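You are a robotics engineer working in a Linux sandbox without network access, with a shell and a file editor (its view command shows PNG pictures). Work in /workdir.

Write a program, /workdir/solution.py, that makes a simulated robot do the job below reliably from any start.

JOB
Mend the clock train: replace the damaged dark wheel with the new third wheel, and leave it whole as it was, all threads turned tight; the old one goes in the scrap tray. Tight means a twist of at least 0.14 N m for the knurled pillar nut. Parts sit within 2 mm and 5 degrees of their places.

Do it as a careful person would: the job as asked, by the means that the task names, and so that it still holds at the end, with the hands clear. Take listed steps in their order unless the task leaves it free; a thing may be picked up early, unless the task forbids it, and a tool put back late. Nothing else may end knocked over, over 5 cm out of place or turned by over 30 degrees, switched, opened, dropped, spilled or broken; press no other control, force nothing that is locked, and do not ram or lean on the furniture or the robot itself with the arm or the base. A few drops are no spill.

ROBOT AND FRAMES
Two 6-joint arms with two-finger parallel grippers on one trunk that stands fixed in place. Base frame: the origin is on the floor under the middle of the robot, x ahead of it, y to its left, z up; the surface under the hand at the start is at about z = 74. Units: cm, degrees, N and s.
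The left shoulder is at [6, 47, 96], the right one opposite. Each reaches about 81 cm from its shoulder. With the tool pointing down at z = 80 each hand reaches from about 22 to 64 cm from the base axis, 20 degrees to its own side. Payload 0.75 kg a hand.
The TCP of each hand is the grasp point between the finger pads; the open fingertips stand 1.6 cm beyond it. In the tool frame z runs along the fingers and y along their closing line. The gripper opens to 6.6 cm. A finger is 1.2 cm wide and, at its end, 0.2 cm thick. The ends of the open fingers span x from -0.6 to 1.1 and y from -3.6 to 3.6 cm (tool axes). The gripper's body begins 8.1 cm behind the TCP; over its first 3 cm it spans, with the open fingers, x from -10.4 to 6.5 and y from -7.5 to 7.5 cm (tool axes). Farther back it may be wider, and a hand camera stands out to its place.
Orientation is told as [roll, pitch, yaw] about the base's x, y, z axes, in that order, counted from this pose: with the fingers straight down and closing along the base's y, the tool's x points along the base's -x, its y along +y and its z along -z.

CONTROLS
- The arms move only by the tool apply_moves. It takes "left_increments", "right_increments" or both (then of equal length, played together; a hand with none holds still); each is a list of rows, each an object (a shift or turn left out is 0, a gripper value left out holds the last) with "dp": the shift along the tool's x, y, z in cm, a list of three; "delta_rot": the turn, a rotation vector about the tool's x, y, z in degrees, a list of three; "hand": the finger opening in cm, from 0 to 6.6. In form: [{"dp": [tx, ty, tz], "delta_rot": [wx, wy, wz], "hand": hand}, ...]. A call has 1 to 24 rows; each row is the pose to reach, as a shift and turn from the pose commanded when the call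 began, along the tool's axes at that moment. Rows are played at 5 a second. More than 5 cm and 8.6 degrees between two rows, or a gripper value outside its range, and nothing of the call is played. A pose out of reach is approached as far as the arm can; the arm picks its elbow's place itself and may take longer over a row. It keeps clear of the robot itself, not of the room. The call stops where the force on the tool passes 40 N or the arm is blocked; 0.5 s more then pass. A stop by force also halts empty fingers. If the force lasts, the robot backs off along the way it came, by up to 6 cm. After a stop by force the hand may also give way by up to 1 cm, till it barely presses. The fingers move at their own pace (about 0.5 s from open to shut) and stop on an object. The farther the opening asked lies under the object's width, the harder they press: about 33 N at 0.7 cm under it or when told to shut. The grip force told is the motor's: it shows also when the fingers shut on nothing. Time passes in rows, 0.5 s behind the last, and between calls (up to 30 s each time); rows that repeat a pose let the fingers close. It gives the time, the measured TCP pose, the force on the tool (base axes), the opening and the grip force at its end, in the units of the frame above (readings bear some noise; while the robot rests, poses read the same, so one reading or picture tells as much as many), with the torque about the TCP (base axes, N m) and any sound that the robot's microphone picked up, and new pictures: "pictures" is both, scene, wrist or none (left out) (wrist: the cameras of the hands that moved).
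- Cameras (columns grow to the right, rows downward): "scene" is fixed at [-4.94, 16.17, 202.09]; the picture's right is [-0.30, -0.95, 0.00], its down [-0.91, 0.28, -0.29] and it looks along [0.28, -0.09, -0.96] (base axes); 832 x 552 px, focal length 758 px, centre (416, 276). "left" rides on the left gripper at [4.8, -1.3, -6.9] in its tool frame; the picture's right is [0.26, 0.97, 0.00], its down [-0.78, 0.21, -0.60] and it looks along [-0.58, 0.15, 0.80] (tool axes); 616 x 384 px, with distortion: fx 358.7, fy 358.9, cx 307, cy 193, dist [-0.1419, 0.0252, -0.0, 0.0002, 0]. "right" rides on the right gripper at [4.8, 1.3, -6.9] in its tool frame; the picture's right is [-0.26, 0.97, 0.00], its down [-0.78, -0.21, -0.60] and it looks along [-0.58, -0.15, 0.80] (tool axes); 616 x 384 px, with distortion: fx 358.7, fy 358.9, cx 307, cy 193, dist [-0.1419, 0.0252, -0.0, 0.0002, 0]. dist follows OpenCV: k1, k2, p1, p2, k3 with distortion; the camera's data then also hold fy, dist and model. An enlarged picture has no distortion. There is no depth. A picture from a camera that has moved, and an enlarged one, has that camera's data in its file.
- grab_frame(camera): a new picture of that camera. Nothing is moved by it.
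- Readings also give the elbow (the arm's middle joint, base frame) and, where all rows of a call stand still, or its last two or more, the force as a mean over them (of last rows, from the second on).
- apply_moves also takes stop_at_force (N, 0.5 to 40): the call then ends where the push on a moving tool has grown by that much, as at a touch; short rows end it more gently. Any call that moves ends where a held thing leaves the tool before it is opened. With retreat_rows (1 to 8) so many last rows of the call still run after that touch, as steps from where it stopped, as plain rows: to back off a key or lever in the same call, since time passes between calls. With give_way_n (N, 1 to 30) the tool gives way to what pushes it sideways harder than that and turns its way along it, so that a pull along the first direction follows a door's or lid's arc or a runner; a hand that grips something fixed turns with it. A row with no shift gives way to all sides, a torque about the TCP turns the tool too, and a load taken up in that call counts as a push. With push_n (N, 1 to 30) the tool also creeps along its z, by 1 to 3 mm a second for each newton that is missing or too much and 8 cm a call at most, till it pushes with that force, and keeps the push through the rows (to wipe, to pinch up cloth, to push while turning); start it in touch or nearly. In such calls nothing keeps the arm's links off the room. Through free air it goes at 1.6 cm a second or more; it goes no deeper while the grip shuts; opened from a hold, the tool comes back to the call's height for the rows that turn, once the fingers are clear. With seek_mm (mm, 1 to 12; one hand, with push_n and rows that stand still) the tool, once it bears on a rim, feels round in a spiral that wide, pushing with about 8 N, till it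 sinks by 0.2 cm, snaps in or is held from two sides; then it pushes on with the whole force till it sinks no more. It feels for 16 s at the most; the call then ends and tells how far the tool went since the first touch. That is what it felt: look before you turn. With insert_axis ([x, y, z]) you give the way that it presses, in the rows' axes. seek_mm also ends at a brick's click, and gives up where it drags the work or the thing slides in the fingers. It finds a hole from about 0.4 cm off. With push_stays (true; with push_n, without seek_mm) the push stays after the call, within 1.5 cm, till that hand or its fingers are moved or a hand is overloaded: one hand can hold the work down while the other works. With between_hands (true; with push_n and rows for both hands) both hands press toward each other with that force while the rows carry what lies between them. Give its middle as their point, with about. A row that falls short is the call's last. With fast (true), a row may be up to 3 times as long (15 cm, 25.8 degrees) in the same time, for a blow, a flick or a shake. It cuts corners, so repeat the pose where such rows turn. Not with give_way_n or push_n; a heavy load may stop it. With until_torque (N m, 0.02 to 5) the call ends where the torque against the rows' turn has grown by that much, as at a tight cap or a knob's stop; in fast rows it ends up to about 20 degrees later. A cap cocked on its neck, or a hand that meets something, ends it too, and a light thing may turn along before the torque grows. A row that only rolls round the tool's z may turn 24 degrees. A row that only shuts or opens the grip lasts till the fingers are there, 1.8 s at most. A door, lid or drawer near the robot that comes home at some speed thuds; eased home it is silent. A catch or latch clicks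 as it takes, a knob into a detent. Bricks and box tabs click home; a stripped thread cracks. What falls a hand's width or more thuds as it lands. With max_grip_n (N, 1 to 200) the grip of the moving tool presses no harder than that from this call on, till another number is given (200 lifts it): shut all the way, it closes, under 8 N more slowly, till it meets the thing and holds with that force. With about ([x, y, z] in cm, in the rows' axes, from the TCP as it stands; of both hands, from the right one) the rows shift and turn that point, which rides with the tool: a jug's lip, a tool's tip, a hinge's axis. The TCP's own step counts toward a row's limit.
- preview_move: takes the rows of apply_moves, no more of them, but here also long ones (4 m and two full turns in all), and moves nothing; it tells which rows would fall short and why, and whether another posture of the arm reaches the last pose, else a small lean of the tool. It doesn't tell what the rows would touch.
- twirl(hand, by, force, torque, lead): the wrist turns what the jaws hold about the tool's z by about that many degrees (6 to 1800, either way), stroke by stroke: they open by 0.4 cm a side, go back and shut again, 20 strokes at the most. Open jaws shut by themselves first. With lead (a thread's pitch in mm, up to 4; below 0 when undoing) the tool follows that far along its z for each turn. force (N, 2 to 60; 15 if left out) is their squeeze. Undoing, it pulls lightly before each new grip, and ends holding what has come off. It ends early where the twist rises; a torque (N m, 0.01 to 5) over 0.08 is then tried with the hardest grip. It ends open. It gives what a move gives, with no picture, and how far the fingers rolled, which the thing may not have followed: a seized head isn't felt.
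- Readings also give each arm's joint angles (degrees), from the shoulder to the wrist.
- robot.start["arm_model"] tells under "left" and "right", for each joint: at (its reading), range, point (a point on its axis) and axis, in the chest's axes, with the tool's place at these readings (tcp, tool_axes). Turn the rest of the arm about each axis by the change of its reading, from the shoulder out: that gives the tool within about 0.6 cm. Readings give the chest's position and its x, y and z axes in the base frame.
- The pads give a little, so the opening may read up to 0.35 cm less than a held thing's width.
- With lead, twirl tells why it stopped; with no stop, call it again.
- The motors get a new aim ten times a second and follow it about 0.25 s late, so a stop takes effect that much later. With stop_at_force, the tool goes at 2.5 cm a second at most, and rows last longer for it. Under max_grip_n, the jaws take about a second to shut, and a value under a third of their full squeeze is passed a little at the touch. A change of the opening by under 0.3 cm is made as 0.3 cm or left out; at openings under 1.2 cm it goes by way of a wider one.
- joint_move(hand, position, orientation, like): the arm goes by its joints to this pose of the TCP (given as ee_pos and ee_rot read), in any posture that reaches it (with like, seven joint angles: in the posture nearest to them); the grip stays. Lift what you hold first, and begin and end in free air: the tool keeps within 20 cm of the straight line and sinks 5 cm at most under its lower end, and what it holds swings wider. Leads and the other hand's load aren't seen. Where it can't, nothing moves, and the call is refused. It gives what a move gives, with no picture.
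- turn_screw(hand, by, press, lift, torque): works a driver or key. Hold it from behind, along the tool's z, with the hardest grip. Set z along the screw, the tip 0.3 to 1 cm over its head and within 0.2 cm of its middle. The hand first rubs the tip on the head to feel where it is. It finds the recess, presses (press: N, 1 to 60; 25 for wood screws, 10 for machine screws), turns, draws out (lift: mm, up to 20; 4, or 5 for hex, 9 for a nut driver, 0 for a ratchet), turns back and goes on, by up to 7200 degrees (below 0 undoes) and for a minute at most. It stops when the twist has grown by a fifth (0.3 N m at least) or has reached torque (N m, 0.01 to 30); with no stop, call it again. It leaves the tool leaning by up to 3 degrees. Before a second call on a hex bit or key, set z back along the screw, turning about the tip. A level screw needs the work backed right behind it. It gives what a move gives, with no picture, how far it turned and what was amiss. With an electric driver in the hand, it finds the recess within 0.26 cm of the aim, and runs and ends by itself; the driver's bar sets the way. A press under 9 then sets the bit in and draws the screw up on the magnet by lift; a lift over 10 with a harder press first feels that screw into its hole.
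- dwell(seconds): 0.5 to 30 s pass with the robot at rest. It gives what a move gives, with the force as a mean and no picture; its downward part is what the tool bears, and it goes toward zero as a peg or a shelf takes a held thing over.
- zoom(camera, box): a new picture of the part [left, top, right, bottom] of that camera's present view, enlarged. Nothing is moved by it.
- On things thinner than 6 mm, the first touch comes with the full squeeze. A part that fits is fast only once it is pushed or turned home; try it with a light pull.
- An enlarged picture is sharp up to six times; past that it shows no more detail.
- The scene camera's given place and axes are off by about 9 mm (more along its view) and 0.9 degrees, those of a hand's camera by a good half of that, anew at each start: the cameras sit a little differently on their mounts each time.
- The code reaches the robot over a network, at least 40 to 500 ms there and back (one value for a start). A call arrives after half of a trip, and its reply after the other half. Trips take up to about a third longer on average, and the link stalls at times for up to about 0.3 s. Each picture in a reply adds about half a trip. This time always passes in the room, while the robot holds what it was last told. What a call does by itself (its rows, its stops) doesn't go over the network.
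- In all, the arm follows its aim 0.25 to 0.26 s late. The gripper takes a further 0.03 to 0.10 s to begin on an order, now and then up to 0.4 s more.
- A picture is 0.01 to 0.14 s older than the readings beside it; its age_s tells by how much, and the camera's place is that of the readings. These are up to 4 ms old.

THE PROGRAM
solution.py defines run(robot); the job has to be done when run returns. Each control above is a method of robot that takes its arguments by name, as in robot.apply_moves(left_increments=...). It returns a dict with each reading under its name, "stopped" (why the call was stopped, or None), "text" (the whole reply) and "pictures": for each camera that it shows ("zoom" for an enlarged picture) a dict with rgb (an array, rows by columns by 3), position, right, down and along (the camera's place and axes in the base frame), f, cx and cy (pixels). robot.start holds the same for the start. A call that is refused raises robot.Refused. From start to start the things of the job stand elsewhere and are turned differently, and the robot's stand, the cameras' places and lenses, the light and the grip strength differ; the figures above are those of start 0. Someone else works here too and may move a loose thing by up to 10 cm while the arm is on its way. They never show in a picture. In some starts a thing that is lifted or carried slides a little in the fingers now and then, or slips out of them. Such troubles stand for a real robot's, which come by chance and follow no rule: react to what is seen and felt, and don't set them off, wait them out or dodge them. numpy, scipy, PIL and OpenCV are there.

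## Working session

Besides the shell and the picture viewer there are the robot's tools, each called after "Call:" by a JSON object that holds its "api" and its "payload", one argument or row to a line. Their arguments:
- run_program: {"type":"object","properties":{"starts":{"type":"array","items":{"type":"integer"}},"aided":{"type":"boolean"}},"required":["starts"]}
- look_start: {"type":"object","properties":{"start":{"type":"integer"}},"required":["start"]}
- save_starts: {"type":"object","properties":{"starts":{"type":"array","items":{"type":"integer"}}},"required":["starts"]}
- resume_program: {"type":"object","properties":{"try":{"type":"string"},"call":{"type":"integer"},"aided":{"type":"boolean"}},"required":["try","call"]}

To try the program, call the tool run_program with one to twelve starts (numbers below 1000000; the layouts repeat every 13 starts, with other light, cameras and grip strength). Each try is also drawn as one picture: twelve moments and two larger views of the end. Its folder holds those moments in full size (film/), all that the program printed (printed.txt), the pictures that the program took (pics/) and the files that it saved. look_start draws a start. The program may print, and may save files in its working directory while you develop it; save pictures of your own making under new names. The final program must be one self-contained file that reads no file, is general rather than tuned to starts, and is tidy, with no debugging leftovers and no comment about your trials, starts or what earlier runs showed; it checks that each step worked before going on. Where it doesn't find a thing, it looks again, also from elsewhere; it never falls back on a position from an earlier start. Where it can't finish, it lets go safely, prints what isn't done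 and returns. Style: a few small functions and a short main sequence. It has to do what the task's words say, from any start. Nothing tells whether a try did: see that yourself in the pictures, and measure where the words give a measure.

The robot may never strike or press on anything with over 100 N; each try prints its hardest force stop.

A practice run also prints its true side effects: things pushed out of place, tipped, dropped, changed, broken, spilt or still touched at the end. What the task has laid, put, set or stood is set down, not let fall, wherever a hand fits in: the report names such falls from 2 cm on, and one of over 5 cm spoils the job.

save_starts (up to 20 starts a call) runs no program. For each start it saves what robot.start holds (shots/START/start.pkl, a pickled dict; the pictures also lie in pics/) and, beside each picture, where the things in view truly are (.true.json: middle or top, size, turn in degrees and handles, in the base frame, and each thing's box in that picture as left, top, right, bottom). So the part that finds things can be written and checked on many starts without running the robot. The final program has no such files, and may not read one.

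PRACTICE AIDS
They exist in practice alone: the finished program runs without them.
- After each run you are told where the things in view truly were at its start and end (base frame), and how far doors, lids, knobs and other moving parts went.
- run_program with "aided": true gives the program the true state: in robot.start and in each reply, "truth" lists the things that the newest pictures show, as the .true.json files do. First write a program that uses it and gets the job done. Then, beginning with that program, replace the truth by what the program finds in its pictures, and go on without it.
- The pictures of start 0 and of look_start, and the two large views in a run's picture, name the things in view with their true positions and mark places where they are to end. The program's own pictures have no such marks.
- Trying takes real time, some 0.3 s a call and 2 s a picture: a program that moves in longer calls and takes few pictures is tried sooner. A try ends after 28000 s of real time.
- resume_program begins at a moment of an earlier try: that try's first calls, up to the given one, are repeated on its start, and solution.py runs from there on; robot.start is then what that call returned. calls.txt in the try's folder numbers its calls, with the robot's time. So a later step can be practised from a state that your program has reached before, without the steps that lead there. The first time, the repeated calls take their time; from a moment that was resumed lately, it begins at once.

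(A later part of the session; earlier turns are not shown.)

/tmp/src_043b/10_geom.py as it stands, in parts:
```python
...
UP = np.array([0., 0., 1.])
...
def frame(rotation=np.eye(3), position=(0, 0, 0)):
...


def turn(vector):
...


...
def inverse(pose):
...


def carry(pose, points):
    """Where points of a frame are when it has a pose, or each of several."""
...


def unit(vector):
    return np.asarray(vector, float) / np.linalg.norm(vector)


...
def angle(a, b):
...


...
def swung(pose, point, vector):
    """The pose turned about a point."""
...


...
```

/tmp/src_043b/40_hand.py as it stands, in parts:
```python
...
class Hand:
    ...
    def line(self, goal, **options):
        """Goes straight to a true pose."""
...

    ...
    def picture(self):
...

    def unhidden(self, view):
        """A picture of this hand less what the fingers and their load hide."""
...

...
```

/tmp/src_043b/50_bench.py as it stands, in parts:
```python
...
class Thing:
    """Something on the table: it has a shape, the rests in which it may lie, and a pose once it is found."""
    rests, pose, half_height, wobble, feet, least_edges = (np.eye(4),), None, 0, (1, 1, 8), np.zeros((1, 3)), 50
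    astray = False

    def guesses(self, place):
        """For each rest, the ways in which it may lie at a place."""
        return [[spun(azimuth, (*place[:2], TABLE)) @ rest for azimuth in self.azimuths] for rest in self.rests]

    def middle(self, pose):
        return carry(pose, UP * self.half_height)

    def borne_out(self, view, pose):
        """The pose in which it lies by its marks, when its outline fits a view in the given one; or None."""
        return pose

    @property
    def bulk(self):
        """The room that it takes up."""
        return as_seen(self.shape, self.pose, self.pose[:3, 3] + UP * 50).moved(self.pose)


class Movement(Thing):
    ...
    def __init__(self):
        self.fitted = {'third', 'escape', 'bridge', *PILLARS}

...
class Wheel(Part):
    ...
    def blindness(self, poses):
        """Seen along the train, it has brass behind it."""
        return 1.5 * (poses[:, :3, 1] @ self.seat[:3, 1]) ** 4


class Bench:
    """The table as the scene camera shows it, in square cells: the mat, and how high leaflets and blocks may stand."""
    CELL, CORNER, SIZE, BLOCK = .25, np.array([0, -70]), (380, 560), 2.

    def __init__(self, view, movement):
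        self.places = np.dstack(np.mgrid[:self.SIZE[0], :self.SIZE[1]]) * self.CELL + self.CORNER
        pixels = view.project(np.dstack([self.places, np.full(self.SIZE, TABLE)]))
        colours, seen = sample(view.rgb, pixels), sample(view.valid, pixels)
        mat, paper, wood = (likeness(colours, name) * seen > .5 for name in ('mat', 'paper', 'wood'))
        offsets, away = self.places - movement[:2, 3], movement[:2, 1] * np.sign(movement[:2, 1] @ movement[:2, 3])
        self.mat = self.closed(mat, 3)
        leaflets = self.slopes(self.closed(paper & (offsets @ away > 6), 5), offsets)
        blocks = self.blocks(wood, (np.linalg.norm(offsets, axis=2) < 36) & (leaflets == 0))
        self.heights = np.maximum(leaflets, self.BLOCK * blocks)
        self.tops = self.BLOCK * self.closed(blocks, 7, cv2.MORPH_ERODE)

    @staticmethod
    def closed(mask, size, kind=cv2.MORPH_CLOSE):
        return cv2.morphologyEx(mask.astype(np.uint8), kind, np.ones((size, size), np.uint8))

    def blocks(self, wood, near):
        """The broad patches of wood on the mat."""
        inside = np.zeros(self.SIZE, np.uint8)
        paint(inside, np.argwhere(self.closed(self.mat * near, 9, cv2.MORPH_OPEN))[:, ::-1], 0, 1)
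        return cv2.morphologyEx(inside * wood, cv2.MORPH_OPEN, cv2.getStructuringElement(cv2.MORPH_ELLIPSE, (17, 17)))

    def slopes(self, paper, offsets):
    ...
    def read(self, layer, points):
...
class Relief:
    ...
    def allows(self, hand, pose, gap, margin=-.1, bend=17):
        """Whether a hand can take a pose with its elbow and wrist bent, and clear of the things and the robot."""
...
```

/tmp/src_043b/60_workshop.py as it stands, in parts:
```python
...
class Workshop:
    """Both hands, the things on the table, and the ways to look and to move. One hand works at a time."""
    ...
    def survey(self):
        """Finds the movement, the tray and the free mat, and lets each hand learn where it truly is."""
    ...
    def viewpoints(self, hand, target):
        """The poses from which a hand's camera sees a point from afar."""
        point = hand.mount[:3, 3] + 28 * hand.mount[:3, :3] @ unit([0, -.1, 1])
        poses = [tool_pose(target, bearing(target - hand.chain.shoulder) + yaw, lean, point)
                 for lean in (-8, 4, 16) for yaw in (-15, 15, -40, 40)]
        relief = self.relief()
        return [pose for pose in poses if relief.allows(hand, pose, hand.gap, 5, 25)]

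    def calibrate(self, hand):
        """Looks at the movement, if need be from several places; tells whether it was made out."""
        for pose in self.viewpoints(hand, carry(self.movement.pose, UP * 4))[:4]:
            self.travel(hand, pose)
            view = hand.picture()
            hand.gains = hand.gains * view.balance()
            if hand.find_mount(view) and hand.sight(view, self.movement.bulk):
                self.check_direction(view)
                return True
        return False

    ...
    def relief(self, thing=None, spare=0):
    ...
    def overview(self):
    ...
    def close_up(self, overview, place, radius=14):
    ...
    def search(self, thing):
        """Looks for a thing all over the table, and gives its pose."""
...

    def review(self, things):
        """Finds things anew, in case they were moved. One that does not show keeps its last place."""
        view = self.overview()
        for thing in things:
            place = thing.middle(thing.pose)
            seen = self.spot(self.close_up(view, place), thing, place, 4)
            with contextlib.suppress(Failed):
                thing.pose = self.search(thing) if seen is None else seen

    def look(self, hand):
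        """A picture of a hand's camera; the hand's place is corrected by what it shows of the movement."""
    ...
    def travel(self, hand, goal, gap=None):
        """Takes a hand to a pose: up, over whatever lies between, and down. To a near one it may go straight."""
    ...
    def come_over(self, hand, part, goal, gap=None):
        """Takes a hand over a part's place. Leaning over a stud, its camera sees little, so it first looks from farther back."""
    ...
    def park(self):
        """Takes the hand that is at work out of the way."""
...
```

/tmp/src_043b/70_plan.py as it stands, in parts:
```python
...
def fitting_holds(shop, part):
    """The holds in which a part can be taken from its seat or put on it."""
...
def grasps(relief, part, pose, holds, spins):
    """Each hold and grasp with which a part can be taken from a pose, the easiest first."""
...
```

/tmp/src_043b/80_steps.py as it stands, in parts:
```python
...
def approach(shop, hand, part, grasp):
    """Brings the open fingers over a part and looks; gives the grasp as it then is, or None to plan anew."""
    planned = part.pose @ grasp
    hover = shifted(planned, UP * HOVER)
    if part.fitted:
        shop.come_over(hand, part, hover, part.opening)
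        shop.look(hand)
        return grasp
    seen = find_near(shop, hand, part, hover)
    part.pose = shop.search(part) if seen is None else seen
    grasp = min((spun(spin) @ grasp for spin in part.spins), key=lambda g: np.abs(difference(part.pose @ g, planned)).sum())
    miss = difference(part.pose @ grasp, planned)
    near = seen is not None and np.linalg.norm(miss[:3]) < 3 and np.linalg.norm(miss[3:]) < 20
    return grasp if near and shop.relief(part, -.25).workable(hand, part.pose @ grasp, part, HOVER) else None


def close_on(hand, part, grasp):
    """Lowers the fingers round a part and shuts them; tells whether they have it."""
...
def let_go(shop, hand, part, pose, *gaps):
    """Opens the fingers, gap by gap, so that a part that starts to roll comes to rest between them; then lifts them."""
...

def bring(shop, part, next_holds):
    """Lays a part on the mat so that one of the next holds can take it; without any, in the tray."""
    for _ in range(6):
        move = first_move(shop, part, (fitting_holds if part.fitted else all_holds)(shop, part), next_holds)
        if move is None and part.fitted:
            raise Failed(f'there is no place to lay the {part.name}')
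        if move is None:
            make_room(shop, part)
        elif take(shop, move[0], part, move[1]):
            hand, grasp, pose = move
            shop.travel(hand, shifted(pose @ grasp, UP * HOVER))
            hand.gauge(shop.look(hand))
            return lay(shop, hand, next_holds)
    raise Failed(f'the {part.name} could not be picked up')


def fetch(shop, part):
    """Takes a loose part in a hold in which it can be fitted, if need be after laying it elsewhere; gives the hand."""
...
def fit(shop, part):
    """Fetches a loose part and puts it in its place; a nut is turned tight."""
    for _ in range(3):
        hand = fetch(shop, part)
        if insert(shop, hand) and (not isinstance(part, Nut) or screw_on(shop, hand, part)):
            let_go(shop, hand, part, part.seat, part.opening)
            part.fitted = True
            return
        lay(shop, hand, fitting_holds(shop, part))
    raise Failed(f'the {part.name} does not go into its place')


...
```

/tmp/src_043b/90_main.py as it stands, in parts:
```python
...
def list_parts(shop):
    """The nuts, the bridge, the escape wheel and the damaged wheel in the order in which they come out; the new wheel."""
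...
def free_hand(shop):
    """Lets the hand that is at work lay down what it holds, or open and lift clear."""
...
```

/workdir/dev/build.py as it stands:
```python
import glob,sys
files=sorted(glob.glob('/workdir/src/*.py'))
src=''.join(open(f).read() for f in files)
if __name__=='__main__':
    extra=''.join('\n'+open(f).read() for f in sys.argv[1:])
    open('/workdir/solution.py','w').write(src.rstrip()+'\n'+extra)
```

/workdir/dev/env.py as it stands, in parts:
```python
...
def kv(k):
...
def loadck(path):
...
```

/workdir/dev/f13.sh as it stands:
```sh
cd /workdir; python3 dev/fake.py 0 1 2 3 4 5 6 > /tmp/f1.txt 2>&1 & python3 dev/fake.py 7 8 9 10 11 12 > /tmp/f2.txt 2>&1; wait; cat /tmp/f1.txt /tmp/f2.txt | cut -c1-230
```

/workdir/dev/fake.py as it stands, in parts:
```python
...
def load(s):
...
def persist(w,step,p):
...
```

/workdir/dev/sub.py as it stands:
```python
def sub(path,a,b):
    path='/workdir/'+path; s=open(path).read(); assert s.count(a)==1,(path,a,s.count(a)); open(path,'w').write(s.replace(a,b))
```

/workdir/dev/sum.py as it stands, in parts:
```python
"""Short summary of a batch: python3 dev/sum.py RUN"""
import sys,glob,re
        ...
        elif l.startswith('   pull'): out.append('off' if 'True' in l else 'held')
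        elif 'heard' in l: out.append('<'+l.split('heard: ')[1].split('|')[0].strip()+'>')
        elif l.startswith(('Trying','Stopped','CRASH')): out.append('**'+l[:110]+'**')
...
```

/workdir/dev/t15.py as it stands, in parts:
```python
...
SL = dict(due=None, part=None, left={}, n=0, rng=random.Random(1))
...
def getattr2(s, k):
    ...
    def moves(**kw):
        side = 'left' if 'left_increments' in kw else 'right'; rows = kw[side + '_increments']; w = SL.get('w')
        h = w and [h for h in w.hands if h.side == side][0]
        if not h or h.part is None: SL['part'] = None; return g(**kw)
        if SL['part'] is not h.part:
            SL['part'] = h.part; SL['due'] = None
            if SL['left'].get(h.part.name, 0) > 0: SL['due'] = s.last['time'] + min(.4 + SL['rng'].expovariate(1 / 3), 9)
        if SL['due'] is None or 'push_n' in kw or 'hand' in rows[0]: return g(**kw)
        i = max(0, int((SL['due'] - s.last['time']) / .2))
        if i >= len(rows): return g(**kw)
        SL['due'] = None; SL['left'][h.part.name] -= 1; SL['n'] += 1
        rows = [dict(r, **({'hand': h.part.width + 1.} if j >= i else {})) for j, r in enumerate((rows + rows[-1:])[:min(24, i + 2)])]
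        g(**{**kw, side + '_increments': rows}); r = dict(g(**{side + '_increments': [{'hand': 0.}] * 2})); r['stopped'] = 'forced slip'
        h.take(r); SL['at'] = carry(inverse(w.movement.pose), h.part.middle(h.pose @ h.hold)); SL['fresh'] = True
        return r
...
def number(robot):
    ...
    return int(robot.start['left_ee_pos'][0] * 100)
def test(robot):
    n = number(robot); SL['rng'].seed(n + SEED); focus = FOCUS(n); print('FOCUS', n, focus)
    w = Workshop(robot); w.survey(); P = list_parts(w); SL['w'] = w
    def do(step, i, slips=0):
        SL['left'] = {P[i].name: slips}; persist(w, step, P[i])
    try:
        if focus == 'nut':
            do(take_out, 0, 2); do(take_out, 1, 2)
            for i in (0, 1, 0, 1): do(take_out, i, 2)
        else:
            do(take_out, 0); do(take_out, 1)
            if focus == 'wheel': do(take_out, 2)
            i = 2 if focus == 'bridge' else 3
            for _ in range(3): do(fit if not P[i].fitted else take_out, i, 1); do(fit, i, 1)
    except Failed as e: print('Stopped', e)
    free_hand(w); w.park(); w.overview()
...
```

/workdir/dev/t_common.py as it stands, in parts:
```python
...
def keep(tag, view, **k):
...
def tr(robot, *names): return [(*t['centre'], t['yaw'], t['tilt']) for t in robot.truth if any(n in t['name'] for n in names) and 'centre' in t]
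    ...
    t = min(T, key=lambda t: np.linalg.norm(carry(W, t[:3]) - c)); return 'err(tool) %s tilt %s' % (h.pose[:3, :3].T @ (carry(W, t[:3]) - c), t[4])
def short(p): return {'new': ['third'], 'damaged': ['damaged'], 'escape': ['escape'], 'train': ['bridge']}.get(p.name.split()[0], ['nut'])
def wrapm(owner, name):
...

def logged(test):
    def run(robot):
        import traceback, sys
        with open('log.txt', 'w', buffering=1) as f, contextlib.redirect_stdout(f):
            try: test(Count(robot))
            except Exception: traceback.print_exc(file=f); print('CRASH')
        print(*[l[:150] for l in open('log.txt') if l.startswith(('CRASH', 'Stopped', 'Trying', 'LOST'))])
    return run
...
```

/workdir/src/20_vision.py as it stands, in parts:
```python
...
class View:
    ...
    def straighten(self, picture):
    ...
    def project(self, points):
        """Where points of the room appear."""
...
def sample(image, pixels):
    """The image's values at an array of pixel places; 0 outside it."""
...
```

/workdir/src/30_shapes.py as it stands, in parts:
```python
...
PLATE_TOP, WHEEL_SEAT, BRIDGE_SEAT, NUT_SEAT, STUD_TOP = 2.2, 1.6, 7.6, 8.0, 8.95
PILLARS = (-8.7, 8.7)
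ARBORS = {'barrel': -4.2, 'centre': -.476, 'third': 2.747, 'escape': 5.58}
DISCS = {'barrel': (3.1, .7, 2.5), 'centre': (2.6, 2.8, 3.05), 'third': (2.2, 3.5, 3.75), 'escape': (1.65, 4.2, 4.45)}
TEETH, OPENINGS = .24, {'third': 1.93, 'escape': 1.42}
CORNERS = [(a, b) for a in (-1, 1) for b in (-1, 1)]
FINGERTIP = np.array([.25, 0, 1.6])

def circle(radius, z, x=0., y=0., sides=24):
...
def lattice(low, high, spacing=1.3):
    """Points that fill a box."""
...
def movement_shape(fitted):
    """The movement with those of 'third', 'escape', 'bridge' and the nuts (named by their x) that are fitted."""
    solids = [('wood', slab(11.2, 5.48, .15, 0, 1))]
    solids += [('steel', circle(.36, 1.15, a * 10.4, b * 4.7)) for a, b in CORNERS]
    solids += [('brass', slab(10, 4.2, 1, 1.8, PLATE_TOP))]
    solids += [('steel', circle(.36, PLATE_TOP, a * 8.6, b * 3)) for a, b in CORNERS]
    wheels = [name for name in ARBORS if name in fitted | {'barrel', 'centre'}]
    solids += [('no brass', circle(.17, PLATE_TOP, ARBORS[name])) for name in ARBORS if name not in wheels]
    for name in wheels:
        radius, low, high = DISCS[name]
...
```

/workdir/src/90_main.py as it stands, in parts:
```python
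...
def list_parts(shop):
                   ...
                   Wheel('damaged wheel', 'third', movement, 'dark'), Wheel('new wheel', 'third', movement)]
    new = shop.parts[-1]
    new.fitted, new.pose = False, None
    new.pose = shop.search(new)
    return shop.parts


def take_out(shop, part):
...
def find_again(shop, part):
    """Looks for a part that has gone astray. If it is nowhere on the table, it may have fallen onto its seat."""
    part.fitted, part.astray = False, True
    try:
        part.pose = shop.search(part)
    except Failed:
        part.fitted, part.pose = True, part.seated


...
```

View /tmp/a.png

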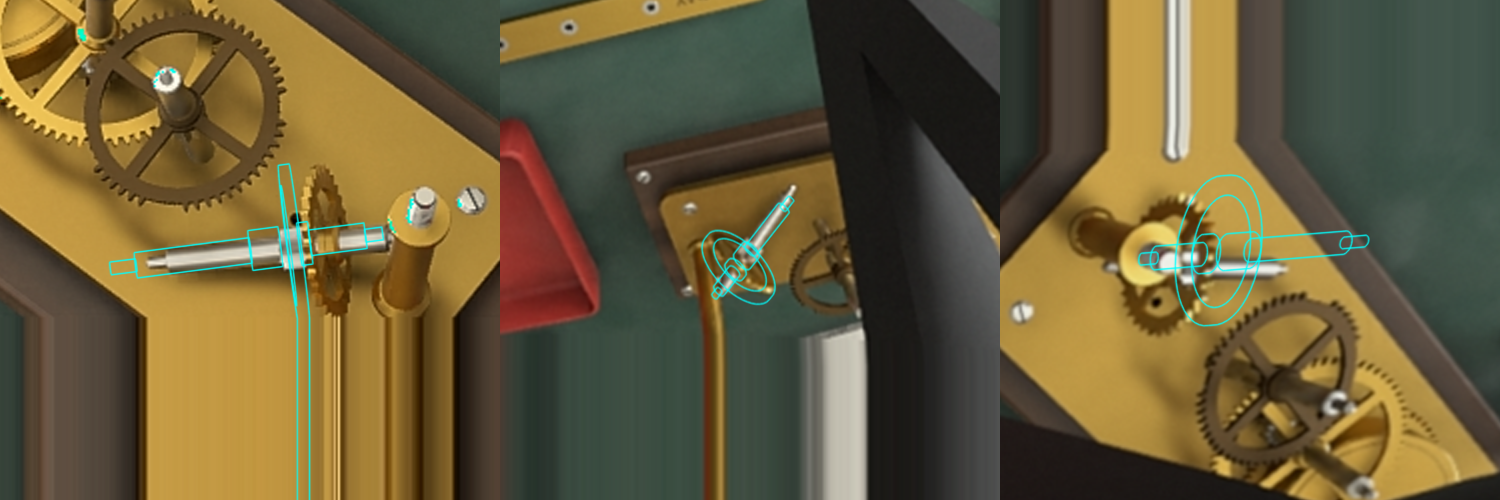

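```bash
cd /workdir && python3 - <<'E'
exec(open('dev/sub.py').read())
sub('src/30_shapes.py',"{'third': 1.93, 'escape': 1.42}","{'centre': 2.3, 'third': 1.93, 'escape': 1.42}")
sub('src/30_shapes.py',"""The movement with those of 'third', 'escape', 'bridge' and the nuts (named by their x) that are fitted.""","""The movement with those of its wheels, its bridge and its nuts (named by their x) that are fitted.""")
sub('src/30_shapes.py',"if name in fitted | {'barrel', 'centre'}]","if name in fitted | {'barrel'}]")
sub('src/50_bench.py',"self.fitted = {'third', 'escape', 'bridge', *PILLARS}","self.fitted = {*ARBORS, 'bridge', *PILLARS}")
sub('src/50_bench.py',"    astray = False\n","    astray = lodged = False\n")
sub('src/50_bench.py','''        return 1.5 * (poses[:, :3, 1] @ self.seat[:3, 1]) ** 4
''','''        return 1.5 * (poses[:, :3, 1] @ self.seat[:3, 1]) ** 4

    def standing_pose(self, view):
        """How it leans in its hole, by the bright top of its arbor, whose near side shows too; upright if unseen."""
        foot, tilts = carry(self.seat, UP * self.entry), lattice((-13, -13, 0), (13, 13, 0), .7)
        tops = foot + 5.4 * turn(tilts)[..., 2] + .15 * unit((view.pose[:3, 3] - foot) * [1, 1, 0])
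        gleam = view.gleam(tops[:, None] + circle(.2, 0)).mean(1)
        return swung(self.seat, foot, tilts[gleam.argmax()] * (gleam.max() > .45))

    def lodged_pose(self, views, room):
        """How it lies among some points in the room, by the gleam of its arbor in several views; or None.

        Random lines through the brightest points are scored, and the best are varied by less and less.
        """
        heights, random = np.arange(-.6, 7.3, .4), np.random.default_rng(0)
        steel = (np.abs(heights - self.half_height) < 3.4) & (np.abs(heights - DISCS[self.key][2]) > .3)
        points = room[np.argsort(-sum(view.gleam(room) for view in views))[:1000]].repeat(80, 0)
        axes = unit(random.normal(size=points.shape))
        ends = points - axes * random.uniform(0, 6.6, (len(axes), 1))
        for spread in (.4, .3, .2, .15, .1, .05, 0):
            lines = ends[:, None] + axes[:, None] * heights[:, None]
            scores = np.mean([view.gleam(lines) @ (2 * steel - 1) * (1 - (axes @ unit(points[0] - view.pose[:3, 3])) ** 2)
                              for view in views], 0) * (axes[:, 2] < .94) / steel.sum()
            best = np.argsort(-scores)[:300].repeat(30)
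            ends, tops = (lines[best, k] + spread * random.normal(size=(len(best), 3)) for k in (0, -1))
            axes = unit(tops - ends)
            ends = ends - axes * heights[0]
        return frame(Rotation.align_vectors(axes[:1], [UP])[0].as_matrix(), ends[0]) if scores.max() > .3 else None
''')
sub('src/10_geom.py',"return np.asarray(vector, float) / np.linalg.norm(vector)","return np.asarray(vector, float) / np.linalg.norm(vector, axis=-1, keepdims=True)")
sub('src/60_workshop.py',"""                self.travel(hand, pose)
                view = hand.unhidden(hand.picture())
""","""                self.travel(hand, pose, FULL_GAP)
                view = hand.unhidden(hand.picture())
""")
sub('src/60_workshop.py',"if relief.allows(hand, pose, hand.gap, 5, 25)]","if relief.allows(hand, pose, FULL_GAP, 5, 25)]")
sub('src/30_shapes.py',"FINGERTIP = np.array([.25, 0, 1.6])","FINGERTIP, FULL_GAP = np.array([.25, 0, 1.6]), 6.6")
sub('src/60_workshop.py','''    def review(self, things):''','''    def search_movement(self, wheel):
        """Looks from several sides for a wheel that has fallen among the others; gives its pose, or None."""
        views = [self.close_up(self.overview(), wheel.middle(wheel.seat))]
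        for hand in self.hands:
            for pose in self.viewpoints(hand, wheel.middle(wheel.seat))[2:4]:
                self.travel(hand, pose, FULL_GAP)
                views.append(hand.unhidden(self.look(hand)))
        return wheel.lodged_pose(views, carry(self.movement.pose, lattice((-13, -7.5, 1), (13, 7.5, 9), .3)))

    def review(self, things):''')
sub('src/80_steps.py','''    if part.fitted:
        shop.come_over(hand, part, hover, part.opening)
        shop.look(hand)
''','''    if part.fitted or part.lodged:
        shop.come_over(hand, part, hover, part.opening)
        shop.look(hand)
        part.lodged = False
''')
sub('src/80_steps.py','''def bring(shop, part, next_holds):
    """Lays a part on the mat so that one of the next holds can take it; without any, in the tray."""
    for _ in range(6):
''','''def straighten(shop, wheel):
    """Takes a wheel that leans in its hole by the top, and sets it upright."""
    holds = [(0, hand, lean, 5.1) for hand in shop.hands for lean in (0, 15, 30)]
    hold, grasp = next(grasps(shop.relief(wheel), wheel, wheel.pose, holds, wheel.spins), (None, None))
    if hold and close_on(hold[1], wheel, approach(shop, hold[1], wheel, grasp)):
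        hold[1].line(wheel.seat @ inverse(hold[1].hold), speed=.3, free=False)
        let_go(shop, hold[1], wheel, wheel.seat, wheel.opening)


def check_train(shop):
    """While the bridge is off, looks at the wheels in the movement and straightens those that were knocked askew."""
    fitted = [part for part in shop.parts if part.fitted]
    for _ in range(5) if all(isinstance(part, Wheel) for part in fitted) else ():
        view = shop.close_up(shop.overview(), carry(shop.movement.pose, UP * BRIDGE_SEAT))
        wheel, pose = min(((wheel, wheel.standing_pose(view)) for wheel in fitted), key=lambda each: each[1][2, 2])
        if angle(pose[:3, 2], UP) < 3.5:
            return
        wheel.pose = pose
        straighten(shop, wheel)
        wheel.pose = wheel.seat


def bring(shop, part, next_holds):
    """Lays a part on the mat so that one of the next holds can take it; without any, in the tray."""
    for _ in range(6):
        if part.fitted:
            check_train(shop)
''')
sub('src/80_steps.py','''    for _ in range(3):
        hand = fetch(shop, part)
''','''    if part.lodged:
        bring(shop, part, fitting_holds(shop, part))
    for _ in range(3):
        check_train(shop)
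        hand = fetch(shop, part)
''')
sub('src/90_main.py','''    new = shop.parts[-1]
    new.fitted, new.pose = False, None
    new.pose = shop.search(new)
    return shop.parts
''','''    new = shop.parts[-1]
    shop.parts.append(Wheel('centre wheel', 'centre', movement))
    new.fitted, new.pose = False, None
    new.pose = shop.search(new)
    return shop.parts[:-1]
''')
sub('src/90_main.py','''    """Looks for a part that has gone astray. If it is nowhere on the table, it may have fallen onto its seat."""
    part.fitted, part.astray = False, True
    try:
        part.pose = shop.search(part)
    except Failed:
        part.fitted, part.pose = True, part.seated
''','''    """Looks for a part that has gone astray. If it lies nowhere, it may have fallen onto its seat."""
    part.fitted, part.lodged, part.astray = False, False, True
    try:
        part.pose = shop.search(part)
    except Failed:
        seen = shop.search_movement(part) if isinstance(part, Wheel) else None
        part.fitted, part.lodged, part.pose = (True, False, part.seated) if seen is None else (False, True, seen)
''')
E
cat > /tmp/a.py <<'E'
exec(open('/workdir/dev/env.py').read())
R=[]
class Mv: pass
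for d in sorted(glob.glob('/workdir/runs/0[34][0-9]_start*')):
    cks=sorted(glob.glob(d+'/*.ck'))
    if not cks: continue
    M=None; cnt=0
    for f in sorted(glob.glob(d+'/k*_spot.pkl')):
        k=pickle.load(open(f,'rb')); v=kv(k)
        if v.pose[2,3]<125 or v.f<1500: continue
        T={t['name']:t for t in k['truth'] if 'centre' in t}
        if not T or 'train bridge' in T and T['train bridge']['centre'][2]>80: continue
        if M is None: M=loadck(cks[0][14:-3]).movement
        if not sample(v.valid,v.project(carry(M.pose,[(-2,0,8),(7,0,8)]))).all(): continue
        cnt+=1
        if cnt>3: break
        for key,names in (('centre',['centre wheel']),('third',['third wheel','damaged dark wheel']),('escape',['escape wheel'])):
            w=Wheel('x',key,M)
            there=[T[n]['tilt'] for n in names if n in T and abs(T[n]['centre'][2]-78.9)<.25 and T[n]['tilt']<25]
            G=[]; g0=v.gleam
            v.gleam=lambda p: (G.append(g0(p)),G[-1])[1]
            P=w.standing_pose(v); del v.gleam
            R.append((d[14:],f[-13:-9],key,there[0] if there else -1,angle(P[:3,2],UP),G[0].mean(1).max()))
A=np.array([r[3:] for r in R],float)
for name,m in (('upright',A[:,0]==0),('askew',A[:,0]>0),('absent',A[:,0]<0)):
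    print(name,m.sum(),'tilt err',np.percentile(np.abs(A[m,1]-A[m,0]),[50,90,100]),'score',np.percentile(A[m,2],[0,5,50,95,100]))
E
python3 /tmp/a.py; cat dev/fake.py | head -70
```

```text
upright 105 tilt err [0.68 1.53 1.53] score [0.63 0.76 0.95 0.97 0.98]
askew 16 tilt err [0.81 1.4  1.65] score [0.72 0.73 0.91 0.98 0.98]
absent 107 tilt err [ 1.   11.17 18.44] score [0.03 0.04 0.19 0.59 0.92]
"""Offline run of the whole program on a kinematic fake robot (no pictures)."""
exec(open('/workdir/dev/env.py').read())
import traceback,os
DEV=[a for a in sys.argv[1:] if not a.isdigit()]; sys.argv=[a for a in sys.argv if a not in DEV]
if DEV:
    os.chdir('/tmp'); exec(open('/workdir/dev/t_common.py').read()+open('/workdir/dev/'+DEV[0]+'.py').read()); keep=lambda *a,**k:0; checkpoint=lambda *a:None; Count0=Count; Count=lambda r:r.w.robot
class Fake:
    class Refused(Exception): pass
    def __init__(s): s.t=0; s.n=0; s.start={'time':0}
    def grab_frame(s,camera): return {'text':'time'}
    def reply(s,h,gap,stopped=None,F=0,T=0):
        P=h.chain.forward(h.q)[0]; p=h.side+'_'
        return {'text':'time','time':round(s.t,1),p+'ee_pos':P[:3,3],p+'ee_rot':Rotation.from_matrix(P[:3,:3]@TOOL_DOWN).as_euler('xyz',degrees=True),p+'finger_gap':gap,p+'grasp_force':0,p+'wrist_force':[0,0,F],p+'ft_torque':[0,0,T],p+'joint angles':np.insert(h.q,2,0),'stopped':stopped}
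    def joint_move(s,hand,position,orientation,like):
        h=[h for h in s.w.hands if h.side==hand][0]; s.t+=1; s.n+=1; T=h.torque[2]
        h.q=h.chain.solve(frame(Rotation.from_euler('xyz',orientation,degrees=True).as_matrix()@TOOL_DOWN,position),h.joints); return s.reply(h,h.gap)
    def apply_moves(s,left_increments=None,right_increments=None,fast=False,until_torque=None,push_n=None,seek_mm=None,insert_axis=None):
        if seek_mm:
            h=s.w.busy; P=h.pose@h.hold; h.q=h.joints_for(shifted(h.pose,h.part.seat[:3,3]+UP*.6-P[:3,3]),h.joints); s.t+=10; h.part.u=6.1
            return s.reply(h,h.gap,'sank')
        rows=left_increments or right_increments; h=[h for h in s.w.hands if h.side==('left' if left_increments else 'right')][0]
        A=h.chain.forward(h.aim)[0]; q=h.aim; s.t+=.2*len(rows)+.7; s.n+=1; prev=np.eye(4); y0=yaw_of(h.pose); dy=0
        for r in rows:
            S=frame(turn(r['delta_rot']),r['dp']); d=difference(S,prev); prev=S
            assert np.linalg.norm(d[:3])<(15 if fast else 5) and np.linalg.norm(d[3:])<(25.8 if fast else 8.6),d
            q=h.chain.solve(A@S,q); assert q is not None
            y1=yaw_of(h.pose_at(q)); dy+=wrap(y1-y0); y0=y1
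        h.q=q; gap=rows[-1].get('hand',h.gap); tip=carry(h.pose_at(q),FINGERTIP); T=0; stop=None
        if 'hand' in rows[-1]:
            near=min(s.w.parts,key=lambda p:np.linalg.norm(p.middle(p.pose)-tip)+9*(p.name=='new wheel' and s.w.parts[4].fitted)) if s.w.parts else None
            nuts=[p for p in s.w.parts[:2] if np.linalg.norm(p.middle(p.seat)-tip)<2]
            if nuts and nuts[0].fitted or nuts and h.part is None: near=nuts[0]
            gap=max(gap,near.width-.07) if near else gap
            if nuts and gap<2.2:
                n=nuts[0]; n.u=min(max(getattr(n,'u',0)+dy/360,0),6.1)
                if n.u==0 and dy<0: T=.31; stop='torque' if until_torque else None
        elif h.part is None and 2<gap<2.2:
            n=[p for p in s.w.parts[:2] if np.linalg.norm(p.middle(p.seat)-tip)<3]
            if n and n[0].u<6.1: h.q=h.joints
        F=0
        if h.part and h.part.name!='x':
            P=h.pose_at(q)@h.hold; low=carry(P,h.part.feet)[:,2].min()
            if low<74.0: F=6
            if isinstance(h.part,Nut) and not h.part.fitted and np.linalg.norm((P-h.part.seat)[:2,3])<1:
                top=1.0 if np.linalg.norm((P-h.part.seat)[:2,3])>.1 else .65; r=P[2,3]-h.part.seat[2,3]
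                if r<top: F=6; h.q=h.joints_for(shifted(h.pose_at(q),UP*(top-r)),q)
        return s.reply(h,gap,stop,F,T)
Hand.picture=lambda h: type('V',(),dict(share=lambda *a:1))(); Hand.sight=lambda *a:True; Hand.gauge=lambda *a:True; Hand.unhidden=lambda h,v:v; Hand.note_lag=lambda *a:None
place_is_free=lambda *a:True; Workshop.spot=lambda w,v,t,p,r:t.pose; Workshop.review=lambda w,t:w.park(); Workshop.survey=lambda w:None
def load(s):
    r=('014' if s==2 else '015')+f'_start{s}'; w,new=loadck(r+'/found'); m=w.movement
    w.parts=[]
    w.tray.pose=spun(bearing(w.tray.pose[:3,0]),(*w.tray.pose[:2,3],74)); w.bench=Bench(kv(K(r,6 if s==9 else 5)).without(*w.others()),m.pose)
    def search(w,t): return w.grounded(t,new.pose,UP)
    Workshop.search=search; f=Fake(); f.w=w; w.robot=Count0(f) if DEV else f
    for h in w.hands: h.robot=w.robot; h.lag*=0; h.aim=h.q=h.joints; h.home=tool_pose(h.chain.shoulder+(38,0,13),0,0)
    return w,f
R0=resting_pose; SP=[]
def resting_pose(w,h,part,g,holds,spare):
    p=R0(w,h,part,g,holds,spare)
    if p is not None and isinstance(part,Wheel) and holds and h.part: out.append('<%s %.2f %.0f,%.0f az%.0f>'%(part.name[:3],spare,*part.middle(p)[:2],bearing(p[:3,2])))
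    return p
W=Workshop; P0=persist
def persist(w,step,p):
    t=f.t; P0(w,step,p); out.append(f'{w.busy.side[0] if w.busy else "-"}{f.t-t:.0f}'+('(%.0f,%.0f,%.0f)'%(*carry(inverse(w.movement.pose),p.middle(p.pose))[:2],bearing((inverse(w.movement.pose)@p.pose)[:3,0])) if step is take_out else ''))
for s in [int(a) for a in sys.argv[1:]] or range(13):
    Workshop=W; w,f=load(s); Workshop=lambda r:w; out=[]; t=time.time()
    try: run(f)
    except Exception: traceback.print_exc(limit=-4)
    print(s,'sim %.0f calls %d cpu %.0f'%(f.t,f.n,time.time()-t),*out,flush=True)
```

```bash
cd /workdir && python3 - <<'E'
exec(open('dev/sub.py').read())
sub('dev/fake.py',"def load(s):","""Workshop.overview=lambda w:w.park(); Workshop.close_up=lambda *a:None; RS=np.random.default_rng(int(os.environ.get('ASKEW',0)))
def _standing(w,view):
    t=RS.normal(size=3)*[1,1,0]; return swung(w.seat,carry(w.seat,UP*.6),unit(t)*11*(RS.random()<.15*('ASKEW' in os.environ)))
Wheel.standing_pose=_standing; S0=straighten
def straighten(w,wheel):
    n=f.n; S0(w,wheel); out.append(wheel.name[:1].upper()+('+' if f.n>n+6 else '-' if f.n>n else '?'))
def load(s):""")
sub('dev/t_common.py',"def logged(test):","""@wrapm(Wheel, 'standing_pose')
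def _(f, s, view):
    p = f(s, view); print('  stands', s.name, '%.1f' % angle(p[:3, 2], UP)); return p
@wrapm(globals(), 'straighten')
def _(f, w, wheel):
    tl = lambda: [(t['name'][:3], t['tilt']) for t in w.robot.truth if 'wheel' in t['name'] and t.get('tilt')]
    print(' STRAIGHTEN', wheel.name, '%.1f' % angle(wheel.pose[:3, 2], UP), tl(), 't', w.robot.last['time']); f(w, wheel); print('   done t', w.robot.last['time'])
@wrapm(Wheel, 'lodged_pose')
def _(f, s, views, room):
    ns = [keep('lodge', v, name=s.name, seat=s.seat, truth=SHOP[0].robot.truth) for v in views]; p = f(s, views, room)
    print(' LODGED', ns, s.name, None if p is None else (s.middle(p), 'tilt %.0f' % angle(p[:3, 2], UP)), [(carry(SHOP[0].robot.W, t[:3]), t[4]) for t in tr(SHOP[0].robot, *short(s))]); return p
SHOP = [None]
@wrapm(Workshop, 'search_movement')
def _(f, w, wheel): SHOP[0] = w; return f(w, wheel)
def logged(test):""")
sub('dev/t_common.py',"'train': ['bridge']}","'train': ['bridge'], 'centre': ['centre']}")
sub('dev/sum.py',"        elif 'heard' in l","        elif l.startswith(' STRAIGHTEN'): out.append('STR:'+l.split()[1][:3]+l.split()[3])\n        elif l.startswith(' LODGED'): out.append('LODGED'+('-' if 'None' in l else '+'))\n        elif 'heard' in l")
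E
cat dev/f13.sh; sed -i 's/python3 dev\/fake.py/python3 dev\/fake.py/' dev/f13.sh; export ASKEW=1; time bash dev/f13.sh 2>&1 | sed 's/<[^>]*>//g; s/([^)]*)//g' | cut -c1-200
```

```text
cd /workdir; python3 dev/fake.py 0 1 2 3 4 5 6 > /tmp/f1.txt 2>&1 & python3 dev/fake.py 7 8 9 10 11 12 > /tmp/f2.txt 2>&1; wait; cat /tmp/f1.txt /tmp/f2.txt | cut -c1-230
0 sim 678 calls 292 cpu 12 l85 r91 l29  l35 -41  l58 l36 E+ E+ l76 r110 l110
1 sim 627 calls 267 cpu 12 l85 r90 l29  r34 -39 r31 N+ r56 l37 r110 l109
2 sim 804 calls 364 cpu 10 r172 r84 r24  r31 C+ -57  r65 r33 r37 r105 r192
3 sim 814 calls 371 cpu 10 r157 r85 r24  r31 C+ D+ C+ -93 r30 r33 C+ r55 r104 r199
4 sim 689 calls 295 cpu 12 l84 r89 l29 C+ E+ C+  l95 -44 l29 r35 E+ l58 r110 l109
5 sim 612 calls 265 cpu 12 l86 r91 r24  r32 -39 l28 N+ r52 r37 r105 l110
6 sim 628 calls 267 cpu 13 l85 r90 l29  r34 -40 r30 r36 N+ l57 r110 l109
7 sim 744 calls 319 cpu 10 r144 r84 r25  r31 -39 r36 r33 E+ E+ r71 r104 r172
8 sim 775 calls 328 cpu 11 r143 r85 r23  r35 -43  r70 N+ r58 r37 r104 r172
9 sim 753 calls 321 cpu 11 r158 r84 r24  r31 C+ -58 r39 r33 r37 r105 r182
10 sim 868 calls 393 cpu 11 r173 r84 r24  r31 C+ D+ C+ -94  r73 r33 C+ r56 r105 r191
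11 sim 738 calls 309 cpu 14 l83 r90 l29 C+ E+ C+  l93 -39 l34 l33 E+ l57 r110 l163
12 sim 645 calls 280 cpu 13 l85 r91 l28  l32 -39  l51 N+ l54 l38 r110 l109
real	1m23.852s
user	2m34.105s
sys	0m0.324s
```

```bash
cd /workdir && unset ASKEW && python3 - <<'E'
s=open('dev/t15.py').read()
s=s[:s.index('def test(robot):')]
s=s.replace("""            if SL['left'].get(h.part.name, 0) > 0: SL['due'] = s.last['time'] + min(.4 + SL['rng'].expovariate(1 / 3), 9)
""","""            if SL['left'].get(h.part.name, 0) > 0 and SL['out'] and h.part.fitted and not SL.get('str'): SL['due'] = s.last['time'] + SL['rng'].uniform(1.3, 4.5)
        if SL.pop('now', 0) and SL['left'].get(h.part.name, 0) > 0: SL['due'] = s.last['time'] + SL['rng'].uniform(0, 2.5)
""")
s+='''@wrapm(Workshop, 'come_over')
def _(f, w, h, part, *a):
    f(w, h, part, *a)
    if h.part is part and not SL.get('out'): SL['now'] = 1
@wrapm(globals(), 'straighten')
def _(f, *a):
    SL['str'] = 1
    try: f(*a)
    finally: SL['str'] = 0
def test(robot):
    n = number(robot); SL['rng'].seed(n); SL['out'] = 1
    w = Workshop(robot); w.survey(); P = list_parts(w); SL['w'] = w
    def do(step, i, slips=0):
        SL['left'] = {P[i].name: slips}; SL['out'] = step is not fit; persist(w, step, P[i])
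    try:
        for i in range(3): do(take_out, i)
        do(take_out, 3, 1); do(scrap, 4, 1); do(fit, 5, n % 2); do(fit, 3, 1 - n % 2); do(fit, 2)
    except Failed as e: print('Stopped', e)
    free_hand(w); w.park(); w.overview()
run = logged(test)
'''
open('dev/t16.py','w').write(s)
E
python3 dev/fake.py t11 5 | tail -3 | cut -c1-200; python3 dev/build.py dev/t_common.py dev/t16.py; python3 -c "import solution"
```

```text
5 sim 594 calls 256 cpu 12 l86(-18,10,-150) r91(17,-12,156) r24(-1,-11,-0) <esc 0.50 24,-31 az14> r32(23,-14,10) -39 l28 r34 r37 r105 l110
```

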